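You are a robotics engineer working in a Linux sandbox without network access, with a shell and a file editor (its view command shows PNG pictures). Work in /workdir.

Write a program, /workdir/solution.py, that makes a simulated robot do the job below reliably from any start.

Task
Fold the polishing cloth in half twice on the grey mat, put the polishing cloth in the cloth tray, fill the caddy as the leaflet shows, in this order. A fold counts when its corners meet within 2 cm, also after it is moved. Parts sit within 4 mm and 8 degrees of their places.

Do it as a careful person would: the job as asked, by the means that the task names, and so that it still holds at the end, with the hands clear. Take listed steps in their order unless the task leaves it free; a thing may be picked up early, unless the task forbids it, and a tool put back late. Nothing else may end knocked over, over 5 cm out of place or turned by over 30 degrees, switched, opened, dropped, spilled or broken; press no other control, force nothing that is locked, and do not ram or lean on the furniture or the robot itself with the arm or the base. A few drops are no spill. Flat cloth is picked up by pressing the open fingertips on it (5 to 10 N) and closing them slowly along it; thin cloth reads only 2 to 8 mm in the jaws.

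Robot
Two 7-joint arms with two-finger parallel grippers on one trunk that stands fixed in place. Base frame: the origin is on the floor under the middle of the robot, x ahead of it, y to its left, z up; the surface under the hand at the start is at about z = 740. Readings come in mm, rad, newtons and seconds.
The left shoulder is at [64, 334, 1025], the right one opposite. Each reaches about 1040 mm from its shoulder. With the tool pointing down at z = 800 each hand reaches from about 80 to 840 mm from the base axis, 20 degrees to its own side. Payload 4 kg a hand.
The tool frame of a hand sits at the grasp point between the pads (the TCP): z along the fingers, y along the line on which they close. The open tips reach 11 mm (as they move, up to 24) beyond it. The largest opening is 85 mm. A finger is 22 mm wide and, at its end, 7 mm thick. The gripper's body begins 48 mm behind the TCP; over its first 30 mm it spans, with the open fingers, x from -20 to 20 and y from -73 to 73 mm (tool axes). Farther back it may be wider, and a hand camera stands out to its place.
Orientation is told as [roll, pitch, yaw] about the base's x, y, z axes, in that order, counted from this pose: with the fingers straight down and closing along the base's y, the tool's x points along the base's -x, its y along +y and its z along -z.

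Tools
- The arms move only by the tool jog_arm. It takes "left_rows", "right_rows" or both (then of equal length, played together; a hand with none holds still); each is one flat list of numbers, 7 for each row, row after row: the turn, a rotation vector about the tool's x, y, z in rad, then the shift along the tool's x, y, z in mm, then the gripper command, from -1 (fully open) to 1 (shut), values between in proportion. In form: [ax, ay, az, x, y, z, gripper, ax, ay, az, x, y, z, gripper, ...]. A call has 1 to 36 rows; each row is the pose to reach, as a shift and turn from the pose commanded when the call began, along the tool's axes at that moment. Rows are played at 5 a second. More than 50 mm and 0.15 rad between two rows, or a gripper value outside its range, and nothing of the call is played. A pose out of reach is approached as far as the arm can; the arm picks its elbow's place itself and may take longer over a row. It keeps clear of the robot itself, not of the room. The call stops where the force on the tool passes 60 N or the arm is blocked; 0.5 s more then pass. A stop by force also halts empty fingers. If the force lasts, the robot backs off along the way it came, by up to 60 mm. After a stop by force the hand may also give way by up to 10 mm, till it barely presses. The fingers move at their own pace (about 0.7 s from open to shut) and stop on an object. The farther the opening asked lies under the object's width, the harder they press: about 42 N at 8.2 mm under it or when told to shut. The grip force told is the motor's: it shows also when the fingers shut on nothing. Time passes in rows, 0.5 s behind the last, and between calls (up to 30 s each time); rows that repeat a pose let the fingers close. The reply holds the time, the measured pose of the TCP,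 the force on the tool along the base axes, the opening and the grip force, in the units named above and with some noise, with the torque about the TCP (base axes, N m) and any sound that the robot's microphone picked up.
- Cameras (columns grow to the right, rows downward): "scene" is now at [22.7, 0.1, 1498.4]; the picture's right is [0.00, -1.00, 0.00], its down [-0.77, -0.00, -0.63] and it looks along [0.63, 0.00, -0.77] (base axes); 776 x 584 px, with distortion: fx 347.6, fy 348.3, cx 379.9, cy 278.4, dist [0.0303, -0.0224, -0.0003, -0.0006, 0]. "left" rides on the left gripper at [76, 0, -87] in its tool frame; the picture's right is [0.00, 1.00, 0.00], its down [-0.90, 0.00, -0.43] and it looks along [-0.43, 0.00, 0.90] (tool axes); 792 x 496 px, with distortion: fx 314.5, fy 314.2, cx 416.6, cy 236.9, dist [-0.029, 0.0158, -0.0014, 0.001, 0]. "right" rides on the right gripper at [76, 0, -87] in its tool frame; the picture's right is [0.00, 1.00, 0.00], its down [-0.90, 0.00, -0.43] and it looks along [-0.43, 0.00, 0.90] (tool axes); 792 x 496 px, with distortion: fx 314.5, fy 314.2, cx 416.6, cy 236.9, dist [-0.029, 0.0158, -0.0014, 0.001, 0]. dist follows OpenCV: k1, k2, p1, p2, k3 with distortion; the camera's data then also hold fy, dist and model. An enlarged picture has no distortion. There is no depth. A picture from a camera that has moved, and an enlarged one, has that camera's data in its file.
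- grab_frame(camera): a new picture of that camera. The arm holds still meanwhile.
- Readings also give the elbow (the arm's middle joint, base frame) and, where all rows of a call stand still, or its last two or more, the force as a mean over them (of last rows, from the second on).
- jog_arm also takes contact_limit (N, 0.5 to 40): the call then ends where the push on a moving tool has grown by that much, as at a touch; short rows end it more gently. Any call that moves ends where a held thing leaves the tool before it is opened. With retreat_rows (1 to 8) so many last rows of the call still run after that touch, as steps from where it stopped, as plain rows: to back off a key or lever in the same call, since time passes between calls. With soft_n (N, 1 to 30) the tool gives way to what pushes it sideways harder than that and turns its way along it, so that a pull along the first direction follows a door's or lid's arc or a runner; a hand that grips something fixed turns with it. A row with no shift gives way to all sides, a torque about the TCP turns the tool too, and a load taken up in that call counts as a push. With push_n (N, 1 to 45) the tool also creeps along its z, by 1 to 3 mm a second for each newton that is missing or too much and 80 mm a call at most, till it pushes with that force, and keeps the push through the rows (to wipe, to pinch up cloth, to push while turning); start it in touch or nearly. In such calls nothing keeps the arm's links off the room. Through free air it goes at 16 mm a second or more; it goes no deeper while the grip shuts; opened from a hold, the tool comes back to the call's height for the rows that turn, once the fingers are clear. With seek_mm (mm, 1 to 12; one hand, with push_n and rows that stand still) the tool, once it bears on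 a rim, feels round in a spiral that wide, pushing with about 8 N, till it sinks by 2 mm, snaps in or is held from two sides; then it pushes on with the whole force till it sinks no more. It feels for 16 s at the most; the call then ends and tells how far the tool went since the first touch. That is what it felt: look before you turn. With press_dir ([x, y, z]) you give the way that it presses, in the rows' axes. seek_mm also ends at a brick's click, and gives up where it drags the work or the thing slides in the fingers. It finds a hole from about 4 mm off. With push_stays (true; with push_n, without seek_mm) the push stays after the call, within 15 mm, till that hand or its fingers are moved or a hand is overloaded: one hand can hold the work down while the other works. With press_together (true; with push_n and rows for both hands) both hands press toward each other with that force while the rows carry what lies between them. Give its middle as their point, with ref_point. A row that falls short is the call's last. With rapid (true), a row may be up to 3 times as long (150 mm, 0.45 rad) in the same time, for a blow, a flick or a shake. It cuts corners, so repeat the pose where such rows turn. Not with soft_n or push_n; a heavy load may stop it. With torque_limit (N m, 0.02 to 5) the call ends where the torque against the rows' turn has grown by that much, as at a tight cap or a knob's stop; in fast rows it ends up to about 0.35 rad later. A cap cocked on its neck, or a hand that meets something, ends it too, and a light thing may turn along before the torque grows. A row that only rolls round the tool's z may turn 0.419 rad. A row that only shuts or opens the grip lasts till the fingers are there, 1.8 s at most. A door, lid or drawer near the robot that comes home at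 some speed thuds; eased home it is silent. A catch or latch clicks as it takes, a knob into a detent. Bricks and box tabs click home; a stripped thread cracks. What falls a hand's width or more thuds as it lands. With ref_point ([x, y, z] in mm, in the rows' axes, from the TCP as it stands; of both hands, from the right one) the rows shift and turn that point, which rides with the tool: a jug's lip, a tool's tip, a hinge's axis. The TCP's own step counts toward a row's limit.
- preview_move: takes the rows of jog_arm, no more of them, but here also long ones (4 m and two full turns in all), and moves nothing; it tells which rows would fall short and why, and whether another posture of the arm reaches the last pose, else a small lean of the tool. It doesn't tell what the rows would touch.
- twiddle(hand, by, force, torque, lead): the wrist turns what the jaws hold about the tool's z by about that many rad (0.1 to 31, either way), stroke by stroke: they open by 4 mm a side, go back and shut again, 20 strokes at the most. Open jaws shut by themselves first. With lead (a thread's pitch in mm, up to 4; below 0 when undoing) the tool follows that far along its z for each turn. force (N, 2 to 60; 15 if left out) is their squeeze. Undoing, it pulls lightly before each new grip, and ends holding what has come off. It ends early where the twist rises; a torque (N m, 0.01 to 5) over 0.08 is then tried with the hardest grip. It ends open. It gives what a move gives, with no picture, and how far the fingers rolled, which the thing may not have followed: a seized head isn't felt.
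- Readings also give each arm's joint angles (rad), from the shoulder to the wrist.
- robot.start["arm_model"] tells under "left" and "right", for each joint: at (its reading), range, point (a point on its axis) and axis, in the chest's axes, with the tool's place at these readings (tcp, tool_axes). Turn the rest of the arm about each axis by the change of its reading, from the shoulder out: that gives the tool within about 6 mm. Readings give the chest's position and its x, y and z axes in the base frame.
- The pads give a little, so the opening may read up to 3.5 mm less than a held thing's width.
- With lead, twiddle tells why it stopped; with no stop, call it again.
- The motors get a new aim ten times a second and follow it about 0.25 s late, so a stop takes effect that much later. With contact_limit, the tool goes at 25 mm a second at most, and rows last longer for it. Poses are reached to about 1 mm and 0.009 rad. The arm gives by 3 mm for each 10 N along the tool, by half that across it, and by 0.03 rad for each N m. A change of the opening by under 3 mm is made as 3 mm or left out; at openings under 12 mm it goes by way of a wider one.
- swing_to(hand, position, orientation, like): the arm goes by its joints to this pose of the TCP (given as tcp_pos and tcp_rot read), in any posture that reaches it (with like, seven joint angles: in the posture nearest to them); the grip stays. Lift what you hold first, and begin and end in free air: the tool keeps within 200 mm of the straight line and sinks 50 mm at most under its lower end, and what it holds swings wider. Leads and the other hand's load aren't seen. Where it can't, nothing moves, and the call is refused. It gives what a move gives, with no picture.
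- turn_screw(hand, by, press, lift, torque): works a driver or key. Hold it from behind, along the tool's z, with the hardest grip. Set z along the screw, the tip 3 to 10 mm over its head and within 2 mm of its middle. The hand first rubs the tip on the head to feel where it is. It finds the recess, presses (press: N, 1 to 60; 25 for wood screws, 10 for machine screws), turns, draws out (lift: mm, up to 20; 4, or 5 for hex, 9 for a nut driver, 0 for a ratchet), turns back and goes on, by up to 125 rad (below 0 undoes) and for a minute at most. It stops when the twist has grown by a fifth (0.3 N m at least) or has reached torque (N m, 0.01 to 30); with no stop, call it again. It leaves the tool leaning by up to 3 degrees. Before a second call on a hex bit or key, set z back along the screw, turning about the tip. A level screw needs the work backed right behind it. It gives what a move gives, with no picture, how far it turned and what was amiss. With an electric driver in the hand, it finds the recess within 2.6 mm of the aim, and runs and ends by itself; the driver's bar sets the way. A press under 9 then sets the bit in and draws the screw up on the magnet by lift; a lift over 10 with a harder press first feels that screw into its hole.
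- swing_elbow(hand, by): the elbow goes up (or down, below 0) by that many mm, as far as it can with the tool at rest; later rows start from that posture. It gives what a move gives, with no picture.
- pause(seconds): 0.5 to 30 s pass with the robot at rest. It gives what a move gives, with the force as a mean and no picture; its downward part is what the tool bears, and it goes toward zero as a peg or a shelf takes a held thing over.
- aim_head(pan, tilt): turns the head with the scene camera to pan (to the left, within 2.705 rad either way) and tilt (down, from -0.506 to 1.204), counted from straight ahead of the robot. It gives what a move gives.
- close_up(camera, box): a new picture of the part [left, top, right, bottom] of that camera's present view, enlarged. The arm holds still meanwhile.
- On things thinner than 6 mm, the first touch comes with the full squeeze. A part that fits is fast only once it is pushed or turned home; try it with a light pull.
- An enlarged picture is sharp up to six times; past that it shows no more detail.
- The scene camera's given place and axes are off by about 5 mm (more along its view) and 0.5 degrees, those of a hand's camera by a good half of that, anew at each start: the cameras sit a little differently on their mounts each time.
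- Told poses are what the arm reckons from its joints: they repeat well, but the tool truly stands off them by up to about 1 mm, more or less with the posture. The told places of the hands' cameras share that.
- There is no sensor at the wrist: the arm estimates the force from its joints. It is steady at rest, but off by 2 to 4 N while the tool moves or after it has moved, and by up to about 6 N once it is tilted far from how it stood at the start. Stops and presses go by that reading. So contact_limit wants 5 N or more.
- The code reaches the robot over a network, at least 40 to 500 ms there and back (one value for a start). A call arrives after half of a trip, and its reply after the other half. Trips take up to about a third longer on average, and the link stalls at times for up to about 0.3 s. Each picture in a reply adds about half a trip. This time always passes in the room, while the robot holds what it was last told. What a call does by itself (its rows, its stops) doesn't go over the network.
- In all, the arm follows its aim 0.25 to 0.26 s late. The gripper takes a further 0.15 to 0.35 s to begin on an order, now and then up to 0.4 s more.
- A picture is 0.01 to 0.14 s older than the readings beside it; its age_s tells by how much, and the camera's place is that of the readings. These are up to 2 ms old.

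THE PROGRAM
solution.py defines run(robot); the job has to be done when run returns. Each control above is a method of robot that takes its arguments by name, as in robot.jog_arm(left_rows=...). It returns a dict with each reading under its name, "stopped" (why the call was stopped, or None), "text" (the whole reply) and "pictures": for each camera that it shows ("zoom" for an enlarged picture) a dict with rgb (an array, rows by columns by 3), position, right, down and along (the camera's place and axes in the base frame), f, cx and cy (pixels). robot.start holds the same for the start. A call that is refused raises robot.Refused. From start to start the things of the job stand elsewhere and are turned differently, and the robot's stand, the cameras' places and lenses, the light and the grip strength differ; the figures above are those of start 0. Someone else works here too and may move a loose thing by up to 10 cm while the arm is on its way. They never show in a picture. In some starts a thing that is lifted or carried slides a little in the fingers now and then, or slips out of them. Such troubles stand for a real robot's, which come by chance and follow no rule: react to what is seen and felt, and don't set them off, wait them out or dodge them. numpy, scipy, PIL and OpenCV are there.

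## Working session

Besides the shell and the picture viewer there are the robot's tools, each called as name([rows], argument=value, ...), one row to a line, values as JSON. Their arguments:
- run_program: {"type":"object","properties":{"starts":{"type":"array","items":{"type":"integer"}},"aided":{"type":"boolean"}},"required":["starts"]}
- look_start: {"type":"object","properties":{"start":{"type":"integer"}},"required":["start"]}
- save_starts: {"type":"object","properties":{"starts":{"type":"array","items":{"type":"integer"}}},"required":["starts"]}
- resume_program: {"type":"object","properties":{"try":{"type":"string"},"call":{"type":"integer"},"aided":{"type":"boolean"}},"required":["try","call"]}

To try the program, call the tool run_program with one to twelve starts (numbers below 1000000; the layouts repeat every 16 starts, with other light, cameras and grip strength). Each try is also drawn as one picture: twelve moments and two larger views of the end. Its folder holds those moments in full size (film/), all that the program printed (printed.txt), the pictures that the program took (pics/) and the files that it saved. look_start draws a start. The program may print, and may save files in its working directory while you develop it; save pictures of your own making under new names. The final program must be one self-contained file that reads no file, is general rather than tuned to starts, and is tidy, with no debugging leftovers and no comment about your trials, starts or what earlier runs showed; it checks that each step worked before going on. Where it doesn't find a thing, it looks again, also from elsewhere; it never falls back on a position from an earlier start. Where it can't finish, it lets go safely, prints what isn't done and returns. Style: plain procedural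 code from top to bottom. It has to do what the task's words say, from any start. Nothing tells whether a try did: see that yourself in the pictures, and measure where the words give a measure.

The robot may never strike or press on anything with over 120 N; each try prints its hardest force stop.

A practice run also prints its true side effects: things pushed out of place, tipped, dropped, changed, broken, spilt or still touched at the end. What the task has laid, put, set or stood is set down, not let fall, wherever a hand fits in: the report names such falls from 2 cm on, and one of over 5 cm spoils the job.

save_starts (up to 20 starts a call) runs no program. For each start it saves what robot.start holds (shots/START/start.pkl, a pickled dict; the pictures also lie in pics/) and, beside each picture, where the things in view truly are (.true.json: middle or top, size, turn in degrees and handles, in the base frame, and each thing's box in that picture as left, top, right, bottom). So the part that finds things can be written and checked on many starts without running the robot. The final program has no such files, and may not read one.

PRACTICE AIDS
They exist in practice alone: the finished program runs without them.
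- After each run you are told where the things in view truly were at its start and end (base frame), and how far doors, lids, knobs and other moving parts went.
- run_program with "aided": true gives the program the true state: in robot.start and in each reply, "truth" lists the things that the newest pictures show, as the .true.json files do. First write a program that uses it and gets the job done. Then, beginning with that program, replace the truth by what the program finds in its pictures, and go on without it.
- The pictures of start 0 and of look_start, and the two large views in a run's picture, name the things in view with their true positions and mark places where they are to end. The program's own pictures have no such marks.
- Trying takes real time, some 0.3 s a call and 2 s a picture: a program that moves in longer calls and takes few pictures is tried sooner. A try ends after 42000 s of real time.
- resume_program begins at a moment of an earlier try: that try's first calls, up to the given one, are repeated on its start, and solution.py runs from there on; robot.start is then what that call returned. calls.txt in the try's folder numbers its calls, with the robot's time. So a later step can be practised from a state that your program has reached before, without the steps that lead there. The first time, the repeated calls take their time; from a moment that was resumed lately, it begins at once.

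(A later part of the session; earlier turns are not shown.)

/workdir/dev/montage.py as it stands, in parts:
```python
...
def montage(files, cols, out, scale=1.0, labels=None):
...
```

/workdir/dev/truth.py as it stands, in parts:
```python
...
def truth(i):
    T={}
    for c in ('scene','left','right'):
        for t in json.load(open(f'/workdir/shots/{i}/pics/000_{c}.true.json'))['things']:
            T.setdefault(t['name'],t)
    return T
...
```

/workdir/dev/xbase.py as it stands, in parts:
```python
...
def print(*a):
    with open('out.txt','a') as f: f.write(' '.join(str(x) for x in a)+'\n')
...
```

View /workdir/view/a.png

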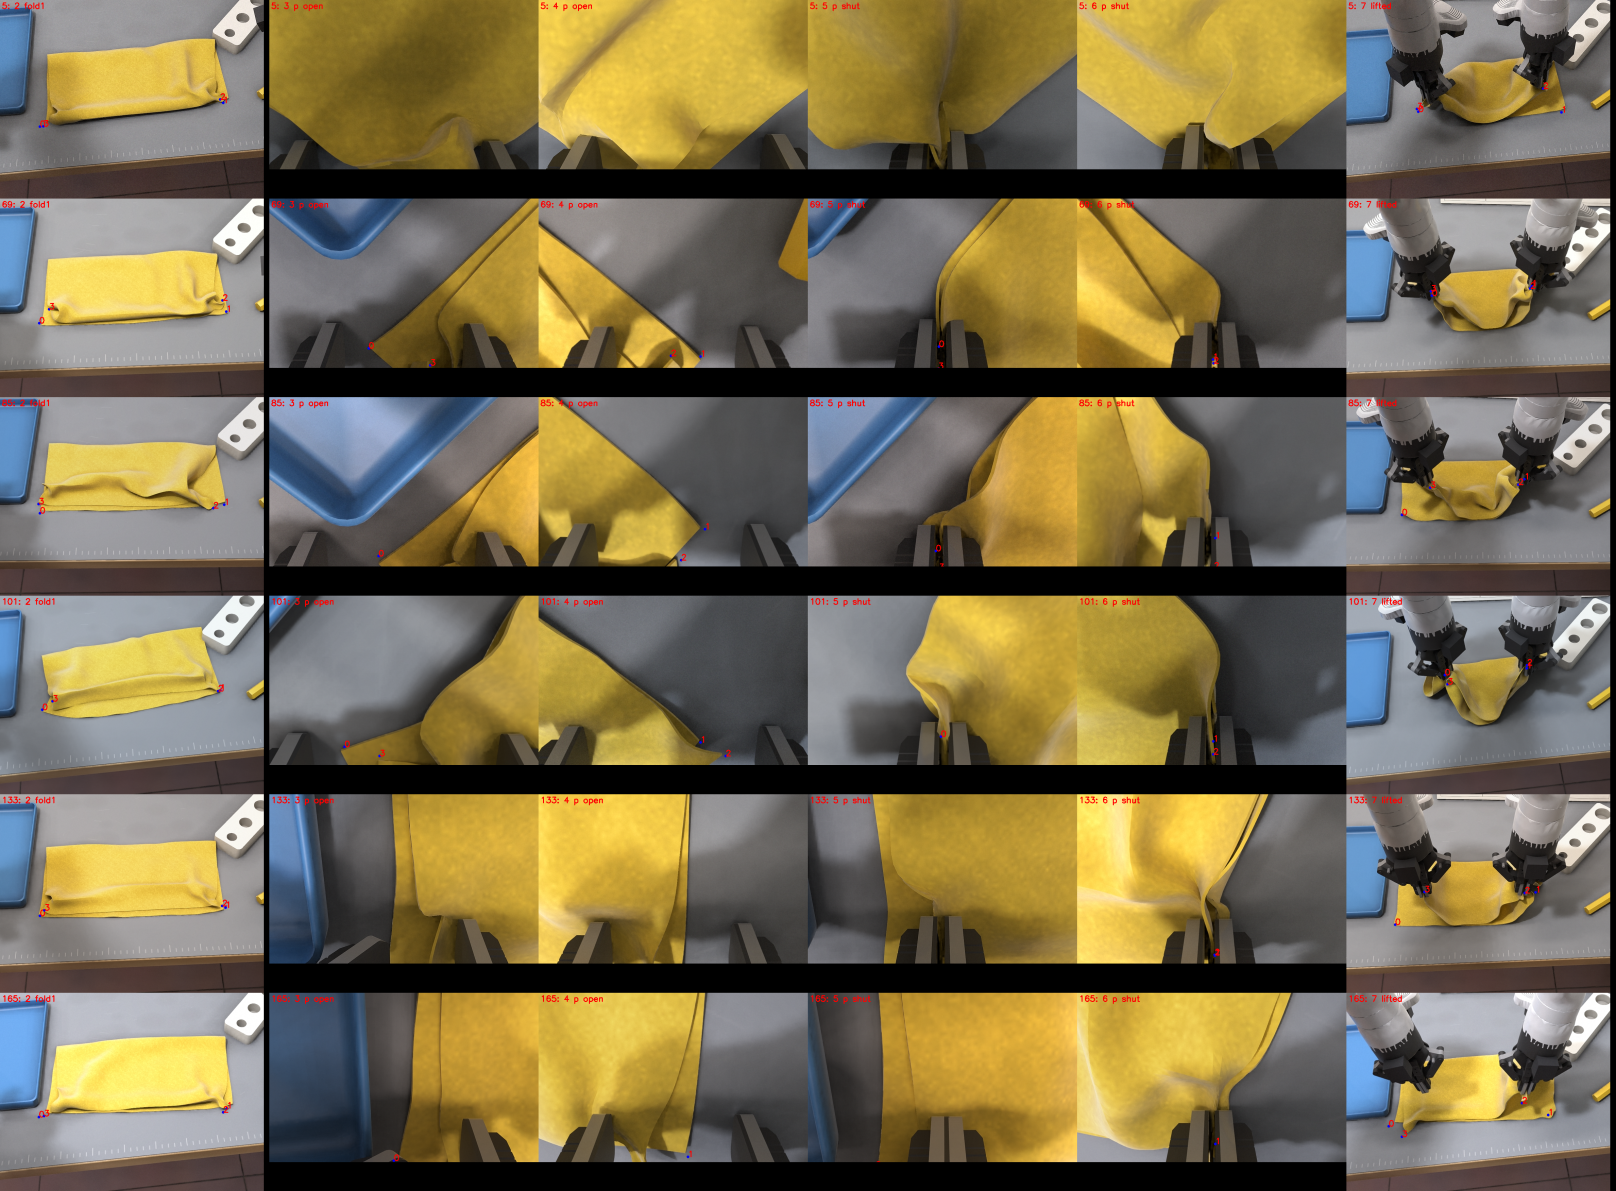

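```bash
cd /workdir && ls -la . dev runs | head -150 && cat dev/xbase.py
```

```text
.:
total 52
drwxr-xr-x  9 agent agent  4096 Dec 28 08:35 .
drwxr-xr-x 22 root  root   4096 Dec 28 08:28 ..
drwxr-xr-x  2 agent agent  4096 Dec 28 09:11 __pycache__
drwxr-xr-x  2 agent agent  4096 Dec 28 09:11 dev
drwxr-xr-x  2 agent agent  4096 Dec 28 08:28 pics
drwxr-xr-x 24 agent agent  4096 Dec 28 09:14 runs
drwxr-xr-x 18 agent agent  4096 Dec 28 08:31 shots
-rw-r--r--  1 agent agent 12162 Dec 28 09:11 solution.py
drwxr-xr-x  3 agent agent  4096 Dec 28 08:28 start0
drwxr-xr-x  2 agent agent  4096 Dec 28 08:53 view

dev:
total 68
drwxr-xr-x 2 agent agent  4096 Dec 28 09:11 .
drwxr-xr-x 9 agent agent  4096 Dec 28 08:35 ..
-rw-r--r-- 1 agent agent   648 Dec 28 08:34 cam.py
-rw-r--r-- 1 agent agent   653 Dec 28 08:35 e1.py
-rw-r--r-- 1 agent agent  1344 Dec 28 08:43 e2.py
-rw-r--r-- 1 agent agent  3628 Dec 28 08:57 e3.py
-rw-r--r-- 1 agent agent  1491 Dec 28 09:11 e4.py
-rw-r--r-- 1 agent agent   866 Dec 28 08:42 kin.py
-rw-r--r-- 1 agent agent   802 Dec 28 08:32 montage.py
-rw-r--r-- 1 agent agent   933 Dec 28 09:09 rows.py
-rw-r--r-- 1 agent agent   830 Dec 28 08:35 showlog.py
-rw-r--r-- 1 agent agent   662 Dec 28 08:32 truth.py
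-rw-r--r-- 1 agent agent   830 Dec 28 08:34 v1.py
-rwxr-xr-x 1 agent agent   178 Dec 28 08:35 x.sh
-rw-r--r-- 1 agent agent 10671 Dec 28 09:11 xbase.py

runs:
total 96
drwxr-xr-x 24 agent agent 4096 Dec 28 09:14 .
drwxr-xr-x  9 agent agent 4096 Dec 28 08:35 ..
drwxr-xr-x  4 agent agent 4096 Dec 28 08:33 002_start0
drwxr-xr-x  4 agent agent 4096 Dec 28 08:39 003_start0
drwxr-xr-x  4 agent agent 4096 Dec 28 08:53 004_start4
drwxr-xr-x  4 agent agent 4096 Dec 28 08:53 004_start5
drwxr-xr-x  4 agent agent 4096 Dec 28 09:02 005_start21
drwxr-xr-x  4 agent agent 4096 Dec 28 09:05 005_start37
drwxr-xr-x  4 agent agent 4096 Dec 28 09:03 005_start5
drwxr-xr-x  4 agent agent 4096 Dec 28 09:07 005_start53
drwxr-xr-x  4 agent agent 4096 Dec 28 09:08 005_start69
drwxr-xr-x  4 agent agent 4096 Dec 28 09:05 005_start85
drwxr-xr-x  4 agent agent 4096 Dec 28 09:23 006_start101
drwxr-xr-x  4 agent agent 4096 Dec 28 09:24 006_start117
drwxr-xr-x  4 agent agent 4096 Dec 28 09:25 006_start133
drwxr-xr-x  4 agent agent 4096 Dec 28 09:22 006_start149
drwxr-xr-x  4 agent agent 4096 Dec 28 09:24 006_start165
drwxr-xr-x  4 agent agent 4096 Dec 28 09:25 006_start181
drwxr-xr-x  4 agent agent 4096 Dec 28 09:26 006_start21
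drwxr-xr-x  4 agent agent 4096 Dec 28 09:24 006_start37
drwxr-xr-x  4 agent agent 4096 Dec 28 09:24 006_start5
drwxr-xr-x  4 agent agent 4096 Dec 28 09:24 006_start53
drwxr-xr-x  4 agent agent 4096 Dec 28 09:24 006_start69
drwxr-xr-x  4 agent agent 4096 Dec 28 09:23 006_start85
import numpy as np, pickle, time, cv2, os, re
say=print
def print(*a):
    with open('out.txt','a') as f: f.write(' '.join(str(x) for x in a)+'\n')
from scipy.spatial.transform import Rotation as Rot
DOWN=np.diag([-1.,1,-1])
HANDS=('left','right')
S={}
def V(*a): return np.array(a,float)
def unit(v): v=np.asarray(v,float); return v/np.linalg.norm(v)
def spin(axis,a): return Rot.from_rotvec(unit(axis)*a).as_matrix()
def down(yaw=0): return spin([0,0,1],yaw)@DOWN
def frame(z,x):
    z=unit(z); x=unit(np.asarray(x,float)-z*np.dot(x,z)); return np.column_stack([x,np.cross(z,x),z])
def pose(h):
    r=S['now']; return np.array(r[h+'_tcp_pos']),Rot.from_euler('xyz',r[h+'_tcp_rot']).as_matrix()@DOWN
def begin(robot):
    S['t0']=time.time(); S['robot']=robot; S['log']=[]; S['n']=0
    S['now']=robot.start if 'left_tcp_pos' in robot.start else robot.pause(seconds=0.5)
    S['aim']={h:pose(h) for h in HANDS}
    S['gap']={h:(85. if S['now'][h+'_gripper_width']>80 else (0. if S['now'][h+'_finger_force']>10 else S['now'][h+'_gripper_width'])) for h in HANDS}
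def brief(tag,hs=HANDS):
    r=S['now']; t=f"[{r['clock']:.1f} {time.time()-S['t0']:.0f}] {tag}"
    for h in hs:
        t+=f" | {h[0]} p{r[h+'_tcp_pos']} F{r[h+'_wrist_force']} w{r[h+'_gripper_width']} g{r[h+'_finger_force']} e{np.round(r[h+'_elbow']).astype(int).tolist()}"
    if r['stopped']: t+=' STOP '+r['stopped'][:70]
    keys=('clock','left_','right_','chest','head','left joints','right joints')
    ex=[l for l in r['text'].split('\n') if not l.startswith(keys+('stopped',))]
    print(t,ex or '')
def move(left=None,right=None,step=40,turn=0.14,hold=0,**opt):
    ways={h:w for h,w in (('left',left),('right',right)) if w is not None}
    ways={h:(w if isinstance(w,list) else [w]) for h,w in ways.items()}
    rows={h:[] for h in ways}; last={h:(*S['aim'][h],S['gap'][h]) for h in ways}
    for k in range(len(next(iter(ways.values())))):
        n=1; to={}
        for h in ways:
            w=tuple(ways[h][k])+(None,None); p0,R0,g0=last[h]
            to[h]=(p0 if w[0] is None else np.array(w[0],float),R0 if w[1] is None else w[1],g0 if w[2] is None else w[2])
            n=max(n,int(np.ceil(np.linalg.norm(to[h][0]-p0)/step)),int(np.ceil(Rot.from_matrix(R0.T@to[h][1]).magnitude()/turn)))
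        for h in ways:
            p0,R0,g0=last[h]; p,R,g=to[h]; rv=Rot.from_matrix(R0.T@R).as_rotvec()
            rows[h]+=[(p0+(p-p0)*i/n,R0@Rot.from_rotvec(rv*i/n).as_matrix(),g) for i in range(1,n+1)]
            last[h]=to[h]
    for h in ways: rows[h]+=[rows[h][-1]]*hold
    N=len(next(iter(rows.values())))
    for a in range(0,N,36):
        args={}
        for h in ways:
            p0,R0=S['aim'][h]; flat=[]
            for p,R,g in rows[h][a:a+36]:
                flat+=[*Rot.from_matrix(R0.T@R).as_rotvec(),*(R0.T@(p-p0)),1-2*g/85]
            args[h+'_rows']=[float(x) for x in flat]
        S['now']=r=S['robot'].jog_arm(**args,**opt)
        for h in ways:
            p,R,g=rows[h][a:a+36][-1]; S['gap'][h]=g
            off=np.linalg.norm(pose(h)[0]-p)
            S['aim'][h]=pose(h) if (r['stopped'] or off>4 or 'push_n' in opt) else (p,R)
        brief('move',ways)
        if r['stopped']: return False
    return True
def swing(h,p,R,like=None):
    kw={} if like is None else {'like':[float(x) for x in like]}
    S['now']=S['robot'].swing_to(hand=h,position=[float(x) for x in p],orientation=[float(x) for x in Rot.from_matrix(R@DOWN.T).as_euler('xyz')],**kw)
    S['aim'][h]=(np.array(p,float),R); brief('swing',[h])
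def wait(t):
    S['now']=S['robot'].pause(seconds=t)
def project(p,X):
    X=np.asarray(X,float); d=X-p['position']
    z=d@p['along']; x=d@p['right']/z; y=d@p['down']/z
    if 'dist' in p:
        k1,k2,p1,p2,k3=p['dist']; r2=x*x+y*y; g=1+k1*r2+k2*r2*r2+k3*r2**3
        x,y=x*g+2*p1*x*y+p2*(r2+2*x*x), y*g+p1*(r2+2*y*y)+2*p2*x*y
    return np.stack([p['f']*x+p['cx'],p.get('fy',p['f'])*y+p['cy']],-1)
def cloth_truth(r):
    for t in r.get('truth',[]):
        if t['name']=='polishing cloth': return t
def snap(cam,tag=''):
    r=S['robot'].grab_frame(camera=cam); p=r['pictures'][cam]
    S['log'].append((tag,p,r.get('truth'),{h:pose(h) for h in HANDS})); S['pic_'+cam]=p; S['truth']=cloth_truth(r) or S.get('truth')
    return p
def zoom(c,half,tag='',cam='scene'):
    p=S.get('pic_'+cam) or S['robot'].start['pictures'][cam]
    u=project(p,c); s=half*p['f']/np.dot(np.array(c)-p['position'],p['along'])
    H,W=p['rgb'].shape[:2]; sx=s*W/H
    u=np.clip(u,[sx,s],[W-sx,H-s])
    r=S['robot'].close_up(camera=cam,box=[int(u[0]-sx),int(u[1]-s),int(u[0]+sx),int(u[1]+s)]); q=r['pictures']['zoom']
    S['log'].append((tag,q,r.get('truth'),{h:pose(h) for h in HANDS})); S['truth']=t=cloth_truth(r) or S.get('truth')
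    if t: print('   ',tag,'corners',np.array(t['own_corners']).astype(int).tolist(),t['lies_open'],t['top_z'])
    return q
def finish():
    pickle.dump(S['log'],open('log.pkl','wb'))
SIGN={'left':V(-1,1,1,1,1,1,1),'right':V(1,1,-1,1,-1,1,-1)}
SHOULDER={'left':V(60,332,1025),'right':V(60,-332,1025)}
LIMIT=V(3.054,2.199,3.054,2.53,3.054,2.042,3.054)
UPPER,FORE,PALM=421.,314.5,309.5
def wrap(a): return (a+np.pi)%(2*np.pi)-np.pi
def postures(h,p,R,n=72):
    """all postures (q, elbow) that reach a pose"""
    w=np.asarray(p,float)-PALM*R[:,2]; s=SHOULDER[h]; d=np.linalg.norm(w-s)
    if not 235<d<UPPER+FORE-3: return np.zeros((0,7)),np.zeros((0,3))
    u=(w-s)/d; a=(UPPER**2-FORE**2+d*d)/(2*d); r=np.sqrt(UPPER**2-a*a)
    e1=unit(V(-1e-3,0,1)-u*np.dot(u,V(-1e-3,0,1))); e2=np.cross(u,e1); t=np.linspace(-np.pi,np.pi,n,endpoint=False)
    E=s+a*u+r*(np.cos(t)[:,None]*e1+np.sin(t)[:,None]*e2)
    z3=(E-s)/UPPER; z4=(w-E)/FORE; y=np.cross(z3,z4); y/=np.linalg.norm(y,axis=1)[:,None]
    R3=np.stack([np.cross(y,z3),y,z3],-1); R4=np.stack([np.cross(y,z4),y,z4],-1)
    def zyz(M): return np.stack([np.arctan2(M[:,1,2],M[:,0,2]),np.arccos(np.clip(M[:,2,2],-1,1)),np.arctan2(M[:,2,1],-M[:,2,0])],-1)
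    A=zyz(R3); B=zyz(R4.transpose(0,2,1)@R@np.diag([-1.,-1,1])); q4=np.arccos(np.sum(z3*z4,1))[:,None]
    flip=lambda X: wrap(X*[1,-1,1]+[np.pi,0,np.pi])
    Q=np.vstack([np.hstack([a_,q4,b_]) for a_ in (A,flip(A)) for b_ in (B,flip(B))])*SIGN[h]
    return Q,np.tile(E,(4,1))
def best_posture(h,p,R,ey=None):
    Q,E=postures(h,p,R)
    if not len(Q): return None
    m=(LIMIT-abs(Q)).min(1); q0=np.array(S['now'][h+'_joint angles'])
    ey=ey if ey is not None else (330 if h=='left' else -300)
    c=-3*np.minimum(m,.5)+abs(E[:,1]-ey)/200+(1450-E[:,2])/200+.1*abs(Q-q0).sum(1)+100*(m<0.03)
    return Q[np.argmin(c)]
def go(h,p,R,ey=None):
    q=best_posture(h,p,R,ey); swing(h,p,R,q); print('     q',np.round(q,2),S['now'][h+'_joint angles'])
def outward(d):
    return frame([0,0,-1],[d[0],d[1],0])
def pinch(h,gap=40,n=7,dz=745,steps=6):
    p=S['aim'][h][0]
    move(**{h:([p[0],p[1],dz],)},contact_limit=6)
    move(**{h:[(None,None,g) for g in [gap]*2+list(np.linspace(gap,0,steps+1)[1:])+[0,0]]},push_n=n)

def variant():
    m=re.search(r'start(\d+)',os.getcwd())
    return int(m.group(1))//16 if m else None
def at(G,R,g=None): return (np.asarray(G,float)-20*R[:,2],R,g)
def tilted(R,d,a): return spin(np.cross([0,0,-1],[d[0],d[1],0]),a)@R if a else R
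def roll_to(h,R):
    """waypoint rotations that take the tool to R without passing joint 7's end"""
    R0=S['aim'][h][1]; q7=S['now'][h+'_joint angles'][6]*SIGN[h][6]
    x=R0.T@R[:,0]; a=np.arctan2(x[1],x[0]); a=wrap(q7+a)-q7
    return [R0@spin([0,0,1],a/2),R0@spin([0,0,1],a)]
def corners(tag,c,half=200):
    zoom(c,half,tag); return np.array(S['truth']['own_corners'])
def tip_len(w): return 24-57.15+np.sqrt(57.15**2-(w/2-6.2)**2)
def G(h): return pose(h)[0]+20*pose(h)[1][:,2]
def hzoom(h,tag):
    r=S['robot'].close_up(camera=h,box=[287,150,547,313]); q=r['pictures']['zoom']
    S['log'].append((tag,q,r.get('truth'),{h:pose(h) for h in HANDS})); S['truth']=cloth_truth(r) or S.get('truth')
def touch(spots):
    move(**{h:[(V(*p,790),None,50),(V(*p,765),),(V(*p,758.5),)] for h,p in spots.items()},hold=2)
    S['floor']={h:pose(h)[0][2]-tip_len(50) for h in spots}; print('floor',S['floor'])
    move(**{h:(V(*p,880),) for h,p in spots.items()})
def grip_rows(h,c,u,xdir,g,tilt=0,sweep=0,n=1,press=1.5,rest=0):
    """c: where the fingers meet; u: closing axis (outer->inner finger)"""
    R=frame([0,0,-1],np.cross(u,[0,0,1])*np.sign(np.dot(np.cross(u,[0,0,1]),xdir)))
    R=spin(np.cross([0,0,-1],u),tilt)@R if tilt else R
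    def P(w,dz=0):
        m=V(c[0],c[1],S['floor'][h]+rest-press+dz+(w/2+7)*np.sin(tilt))-u*sweep*w/2
        return (m-R[:,2]*tip_len(w),R,w)
    return [P(g,50),P(g,8),P(g)],[P(w) for w in np.linspace(g,0,n+1)[1:]]
def grip(rows,pics=None):
    move(**{h:r[0] for h,r in rows.items()},hold=1)
    if pics:
        for h in rows: hzoom(h,pics+' open')
    move(**{h:r[1] for h,r in rows.items()},hold=3)
    if pics:
        for h in rows: hzoom(h,pics+' shut')
def release(hs=HANDS,gap=24,back=50):
    move(**{h:(None,None,gap) for h in hs},hold=1)
    move(**{h:(pose(h)[0]-back*pose(h)[1][:,2],) for h in hs})
def fold_path(a,b,Rs,H=110):
    fr=[(.15,.45),(.35,.9),(.5,1),(.7,.85),(.88,.4),(1,0)]
    return [at((a+(b-a)*f)*[1,1,0]+[0,0,b[2]+H*h],Rs(f)) for f,h in fr]
def first_fold(robot,o=9,g=46,slack=5,t=.4,yaw=.78,yc=0,x0=405):
    K=np.array(cloth_truth(robot.start)['own_corners'])
    dl,dr=V(0,-1,0),unit([1,-.15,0]); RL,RR=outward(-dl),outward(dr)
    a,b=roll_to('left',RL),roll_to('right',RR)
    move(left=[(V(440,150,1000),a[0]),(V(450,170,880),a[1])],right=[(V(480,-250,1000),b[0]),(V(450,-100,880),b[1])],turn=.149)
    touch({'left':(450,170),'right':(450,-100)})
    up=V(0,0,1)
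    grip({'left':grip_rows('left',K[3]+o*dl,np.cross(up,dl),-dl,g,rest=1),'right':grip_rows('right',K[2]+o*dr,np.cross(up,dr),dr,g,rest=1)})
    w=157.5-.7*o-slack; yl=min(yaw,.25)
    R=lambda t:(tilted(outward([-np.sin(yl),np.cos(yl)]),[1,0],t),tilted(outward([np.sin(yaw),np.cos(yaw)]),[1,0],t))
    def both(pts,**kw):
        move(left=[at([x,yc+w,z],R(t)[0]) for x,z,w,t in pts],right=[at([x,yc-w,z],R(t)[1]) for x,z,w,t in pts],**kw)
    both([(560,900,100,.2),(480,1080,130,.3),(x0-10,1080,w,.3)],hold=1)
    corners('hang',[x0,yc,930],230)
    both([(x0,1045,w,.35),(x0+90,960,w,.4),(x0+220,850,w,.45),(x0+320,780,w,.5)],step=30)
    K=corners('laid',[x0+150,yc,750],220)
    e=.7*o; yc=(K[0,1]+K[1,1])/2
    move(left=fold_path(G('left'),V(K[0,0]+e,yc+w,752),lambda f:R(.5+(t-.5)*f)[0]),right=fold_path(G('right'),V(K[1,0]+e,yc-w,752),lambda f:R(.5+(t-.5)*f)[1]),step=30,hold=1)
    release()
    move(left=(V(x0+60,260,900),),right=(V(x0+60,-260,900),))
    return corners('fold1',[x0+110,yc,750],170)
```

```bash
cd /workdir && cat dev/e4.py && cat dev/cam.py dev/truth.py dev/showlog.py dev/rows.py dev/x.sh dev/montage.py
```

```text
VAR=[('straddle',16,64,0,0),('straddle',22,76,0,0),('straddle',28,85,0,0),('deep',35,50,0,0),
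     ('diag',25,48,5,1),('diag',35,58,5,1),('diag',45,68,4,1),
     ('edge',15,38,7,1),('edge',25,48,5,1),('edge',35,58,5,1),('edge',25,48,12,1),('edge',30,60,4,0)]
def run(robot):
    begin(robot); k=variant()
    try: chain(robot,k)
    finally: finish()
def chain(robot,k):
    kind,a,g,tilt,sweep=VAR[k]; F=dict(slack=(2,6,10)[k%3],t=(.1,.6)[(k//3)%2],yaw=(0,.78)[k//6]); print(VAR[k],F)
    K=first_fold(robot,**F)
    rows={}
    for h,s,pair in (('left',-1,K[[0,3]]),('right',1,K[[1,2]])):
        m=pair.mean(0); d=unit([1,s,0])
        if kind in('straddle','deep'): c,u,xd=m+a*d,np.cross([0,0,1],d),d
        elif kind=='diag': c,u,xd=m+a*d,d,V(1,-s,0)
        else: c,u,xd=m+[14,s*(a if sweep else a-g/2+8),0],V(0,s,0),V(1,0,0)
        rows[h]=grip_rows(h,c,u,xd,g,np.radians(tilt),sweep,n=int(np.ceil(g/10)),press=3 if kind=='deep' else 1.5,rest=4 if kind=='deep' else 0)
    pre={h:[(pose(h)[0],roll_to(h,rows[h][0][0][1])[0]),(rows[h][0][0][0]+[0,0,30],rows[h][0][0][1])] for h in HANDS}
    move(**pre,turn=.149)
    grip(rows,'p')
    A={h:S['aim'][h][0] for h in HANDS}
    move(left=(A['left']+[0,-40,80],),right=(A['right']+[0,40,80],),step=25,hold=1)
    K=corners('lifted',[520,0,780],190)
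    move(left=(A['left']+[0,0,6],),right=(A['right']+[0,0,6],),step=25)
    release(gap=30)
    move(left=(V(470,260,900),),right=(V(470,-260,900),))
    corners('back',[520,0,750],170)
import numpy as np, cv2
def project(p,X):
    X=np.asarray(X,float); d=X-p['position']
    z=d@p['along']; x=d@p['right']/z; y=d@p['down']/z
    if 'dist' in p:
        k1,k2,p1,p2,k3=p['dist']; r2=x*x+y*y; g=1+k1*r2+k2*r2*r2+k3*r2**3
        x,y=x*g+2*p1*x*y+p2*(r2+2*x*x), y*g+p1*(r2+2*y*y)+2*p2*x*y
    return np.stack([p['f']*x+p['cx'],p.get('fy',p['f'])*y+p['cy']],-1)
def ortho(p,c,half,z,res=1.0):
    n=int(2*half/res); t=half-(np.arange(n)+.5)*res
    X=np.stack(list(np.meshgrid(c[0]+t,c[1]+t,indexing='ij'))+[np.full((n,n),z)],-1)
    uv=project(p,X).astype(np.float32)
    return cv2.remap(p['rgb'],uv[...,0],uv[...,1],cv2.INTER_CUBIC)
import json, glob, pickle, numpy as np, sys
def truth(i):
    T={}
    for c in ('scene','left','right'):
        for t in json.load(open(f'/workdir/shots/{i}/pics/000_{c}.true.json'))['things']:
            T.setdefault(t['name'],t)
    return T
if __name__=='__main__':
  for i in range(16):
    T=truth(i); s=pickle.load(open(f'shots/{i}/start.pkl','rb'))
    print('==',i,'L',s['left_tcp_pos'],'R',s['right_tcp_pos'],'chest',s['chest position'], s['head pan, tilt'])
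    for n,t in T.items():
        print('   ',n,{k:(np.round(v).astype(int).tolist() if k not in('lies_open',) else v) for k,v in t.items() if k not in('name','box','corners','foot_top_z')})
import sys,glob,pickle,numpy as np,cv2
sys.path.insert(0,'/workdir/dev')
from cam import project; from montage import montage
d=sorted(glob.glob(f'/workdir/runs/{sys.argv[1]}*'))[-1]
L=pickle.load(open(d+'/log.pkl','rb'))
cols=int(sys.argv[2]) if len(sys.argv)>2 else 3; sc=float(sys.argv[3]) if len(sys.argv)>3 else .55
sel=eval(sys.argv[4]) if len(sys.argv)>4 else range(len(L))
ims=[];lab=[]
for i in sel:
    tag,p,T=L[i][:3]; im=p['rgb'][...,::-1].copy()
    for t in T or []:
        if t['name']=='polishing cloth':
            for k,u in enumerate(project(p,t['own_corners']).astype(int)):
                cv2.circle(im,tuple(u.tolist()),4,(255,0,0),-1); cv2.putText(im,str(k),tuple(u.tolist()),0,.8,(0,0,255),2)
    ims.append(im); lab.append(f'{i} {tag}')
montage(ims,cols,'/workdir/view/a.png',sc,lab); print(d,len(L))
import sys,glob,pickle,numpy as np,cv2
sys.path.insert(0,'/workdir/dev')
from cam import project; from montage import montage
# rows.py RUN starts(comma) scale sel
ims=[];lab=[];sel=eval(sys.argv[4])
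for st in sys.argv[2].split(','):
    L=pickle.load(open(glob.glob(f'/workdir/runs/{sys.argv[1]}_start{st}*')[0]+'/log.pkl','rb'))
    for i in sel:
        if i>=len(L): ims.append(np.zeros((10,10,3),np.uint8)); lab.append(''); continue
        tag,p,T=L[i][:3]; im=p['rgb'][...,::-1].copy()
        for t in T or []:
            if t['name']=='polishing cloth':
                for k,u in enumerate(project(p,t['own_corners']).astype(int)):
                    cv2.circle(im,tuple(u.tolist()),4,(255,0,0),-1); cv2.putText(im,str(k),tuple(u.tolist()),0,.8,(0,0,255),2)
        ims.append(im); lab.append(f'{st}: {i} {tag}')
montage(ims,int(sys.argv[5]) if len(sys.argv)>5 else len(sel),'/workdir/view/a.png',float(sys.argv[3]),lab)
#!/bin/bash
# usage: dev/x.sh expfile  -> solution.py = xbase + expfile
cat /workdir/dev/xbase.py "$@" > /workdir/solution.py; python3 -m py_compile /workdir/solution.py && date
import sys, cv2, numpy as np
def montage(files, cols, out, scale=1.0, labels=None):
    ims=[cv2.imread(f) if isinstance(f,str) else f for f in files]
    h=max(i.shape[0] for i in ims); w=max(i.shape[1] for i in ims)
    rows=(len(ims)+cols-1)//cols
    M=np.zeros((rows*h,cols*w,3),np.uint8)
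    for k,i in enumerate(ims):
        i=i.copy()
        if labels: cv2.putText(i,str(labels[k]),(5,25),cv2.FONT_HERSHEY_SIMPLEX,0.8,(0,0,255),2)
        r,c=divmod(k,cols); M[r*h:r*h+i.shape[0],c*w:c*w+i.shape[1]]=i
    if scale!=1: M=cv2.resize(M,None,fx=scale,fy=scale,interpolation=cv2.INTER_AREA)
    cv2.imwrite(out,M)
if __name__=='__main__':
    for g in range(4):
        ids=list(range(4*g,4*g+4))
        montage([f'shots/{i}/pics/000_scene.png' for i in ids],2,f'view/scene_{g}.png',labels=ids)
```

View /workdir/view/scene_0.png

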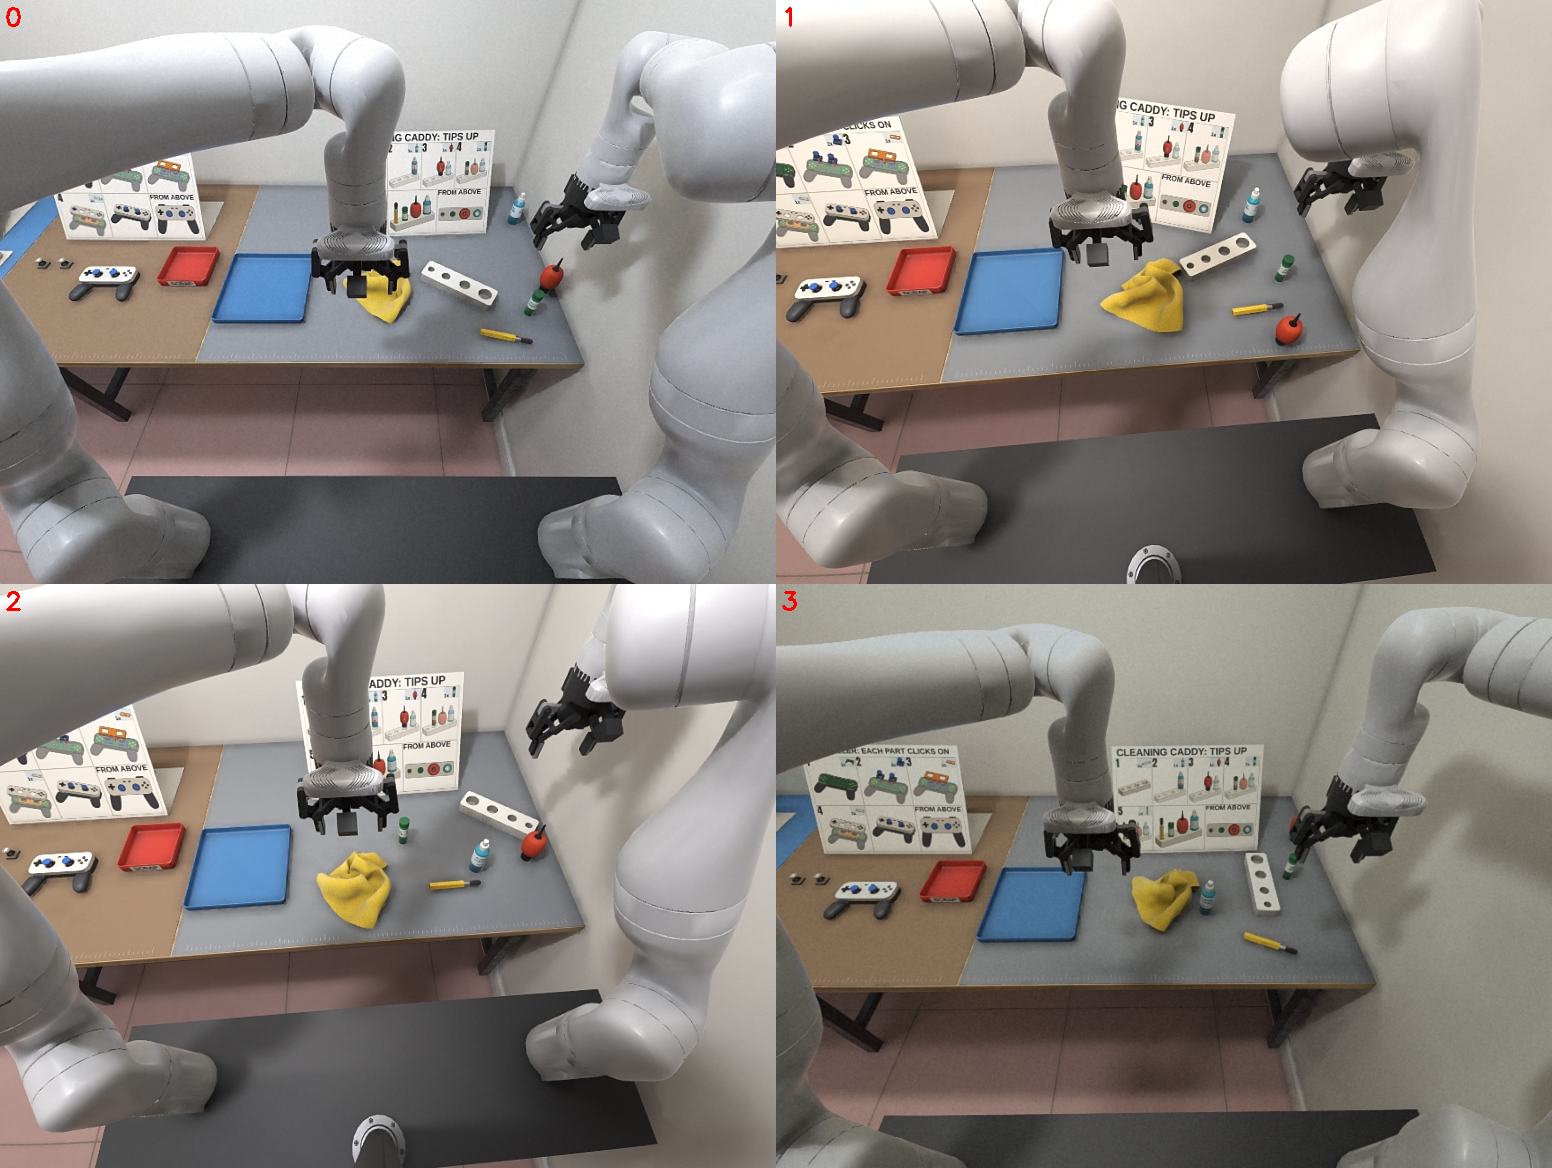

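```bash
cd /workdir && python3 - <<'E'
import sys; sys.path.insert(0,'dev')
from truth import truth
import numpy as np, json
print(json.dumps(truth(0),indent=None)[:3500])
for i in range(16):
    T=truth(i)
    s=f'{i}: '
    for n,t in T.items():
        if n in('leaflet',) or 'scrap' in n or 'contr' in n: continue
        m=t.get('middle') or t.get('top')
        s+=f"{n[:7]}({m[0]:.0f},{m[1]:.0f}|{t.get('turn',t.get('yaw',0))}) " if m else ''
    print(s)
E
```

```text
{"polishing cloth": {"name": "polishing cloth", "centre": [626.0, -17.0, 757.0], "corners": [[721.0, -24.0, 747.0], [639.0, 93.0, 749.0], [504.0, -28.0, 751.0], [598.0, -92.0, 766.0]], "top_z": 796.0, "own_corners": [[721.0, -24.0, 747.0], [672.0, -97.0, 741.0], [537.0, -4.0, 741.0], [664.0, 80.0, 741.0]], "lies_open": 0.26, "box": [343, 260, 411, 323]}, "grey mat": {"name": "grey mat", "top": [748.0, -35.0, 740.0], "size": [910.0, 690.0], "yaw": -90.0}, "tray": {"name": "tray", "top": [618.0, 300.0, 744.0], "size": [224.0, 224.0], "yaw": -90.0}, "four-hole caddy": {"name": "four-hole caddy", "centre": [623.0, -223.0, 754.0], "size": [58.0, 204.0, 28.0], "yaw": 147.0, "tilt": 0, "foot_top_z": [740.0, 768.0], "box": [420, 261, 498, 312]}, "cleaner bottle": {"name": "cleaner bottle", "centre": [902.0, -445.0, 796.0], "size": [34.0, 34.0, 112.0], "yaw": 73.0, "tilt": 0, "foot_top_z": [740.0, 852.0], "box": [508, 193, 526, 225]}, "dust blower": {"name": "dust blower", "centre": [618.0, -462.0, 804.0], "size": [50.0, 50.0, 128.0], "yaw": 132.0, "tilt": 0, "foot_top_z": [740.0, 868.0], "box": [538, 258, 564, 294]}, "swab tube": {"name": "swab tube", "centre": [542.0, -399.0, 782.0], "size": [25.0, 25.0, 84.0], "yaw": 159.0, "tilt": 0, "foot_top_z": [740.0, 824.0], "box": [524, 289, 545, 316]}, "lens brush":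 {"name": "lens brush", "centre": [465.0, -322.0, 748.0], "size": [16.0, 18.0, 125.0], "yaw": 77.0, "tilt": 90, "foot_top_z": [740.0, 756.0], "box": [480, 329, 533, 344]}}
0: grey ma(748,-35|-90.0) tray(618,300|-90.0) 
1: grey ma(648,-35|-90.0) tray(518,300|-90.0) 
2: grey ma(648,-35|-90.0) tray(518,300|-90.0) 
3: grey ma(748,-35|-90.0) tray(618,300|-90.0) 
4: grey ma(798,-135|-90.0) tray(668,200|-90.0) 
5: grey ma(748,-35|-90.0) tray(618,300|-90.0) 
6: grey ma(648,-35|-90.0) tray(518,300|-90.0) 
7: grey ma(648,-35|-90.0) tray(518,300|-90.0) 
8: grey ma(598,-85|-90.0) tray(468,250|-90.0) 
9: grey ma(648,-35|-90.0) tray(518,300|-90.0) 
10: grey ma(698,-35|-90.0) tray(568,300|-90.0) 
11: grey ma(748,-85|-90.0) tray(618,250|-90.0) 
12: grey ma(748,-35|-90.0) tray(618,300|-90.0) 
13: grey ma(698,-135|-90.0) tray(568,200|-90.0) 
14: grey ma(698,-85|-90.0) tray(568,250|-90.0) 
15: grey ma(698,-35|-90.0) tray(568,300|-90.0) 
```

```bash
cd /workdir && cat > dev/maps.py <<'E'
import sys; sys.path.insert(0,'dev')
from truth import truth
import numpy as np, cv2
from montage import montage
ims=[]
for i in range(16):
    T=truth(i); s=.4
    im=np.full((340,440,3),255,np.uint8)
    P=lambda p:(int((480-p[1])*s),int((1080-p[0])*s))
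    def rect(c,a,b,yaw,col,th=1):
        u=np.array([np.cos(np.radians(yaw)),np.sin(np.radians(yaw))]); v=np.array([-u[1],u[0]])
        cv2.polylines(im,[np.array([P(np.array(c[:2])+sa*a/2*u+sb*b/2*v) for sa,sb in((1,1),(1,-1),(-1,-1),(-1,1))])],True,col,th)
    m=T['grey mat']['top']; rect(m,910,690,90,(128,128,128)); rect(T['tray']['top'],230,230,0,(255,0,0),2)
    for n,col in (('cleaner bottle',(200,200,0)),('dust blower',(0,0,255)),('swab tube',(0,160,0))):
        if n in T: cv2.circle(im,P(T[n]['centre']),int(T[n]['size'][0]/2*s),col,-1)
    if 'four-hole caddy' in T: t=T['four-hole caddy']; rect(t['centre'],58,204,t['yaw'],(0,0,0),2)
    if 'lens brush' in T: t=T['lens brush']; rect(t['centre'],125,16,t['yaw'],(0,160,220),2)
    if 'polishing cloth' in T: cv2.polylines(im,[np.array([P(p) for p in T['polishing cloth']['corners']])],True,(0,200,255),2)
    for x in range(300,1100,100): cv2.putText(im,str(x),(0,P((x,0))[1]+4),0,.35,(0,0,0))
    for y in range(-500,500,100): cv2.putText(im,str(y),(P((0,y))[0]-12,335),0,.35,(0,0,0))
    ims.append(im)
    print(i,[n for n in T],)
montage(ims,4,'view/a.png',1,list(range(16)))
E
python3 dev/maps.py | tail -3
```

```text
13 ['polishing cloth', 'grey mat', 'tray', 'four-hole caddy', 'cleaner bottle', 'dust blower', 'swab tube', 'lens brush', 'cloth tray']
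14 ['polishing cloth', 'grey mat', 'tray', 'four-hole caddy', 'cleaner bottle', 'dust blower', 'swab tube', 'lens brush', 'cloth tray']
15 ['polishing cloth', 'grey mat', 'tray', 'four-hole caddy', 'cleaner bottle', 'dust blower', 'swab tube', 'lens brush', 'cloth tray']
```

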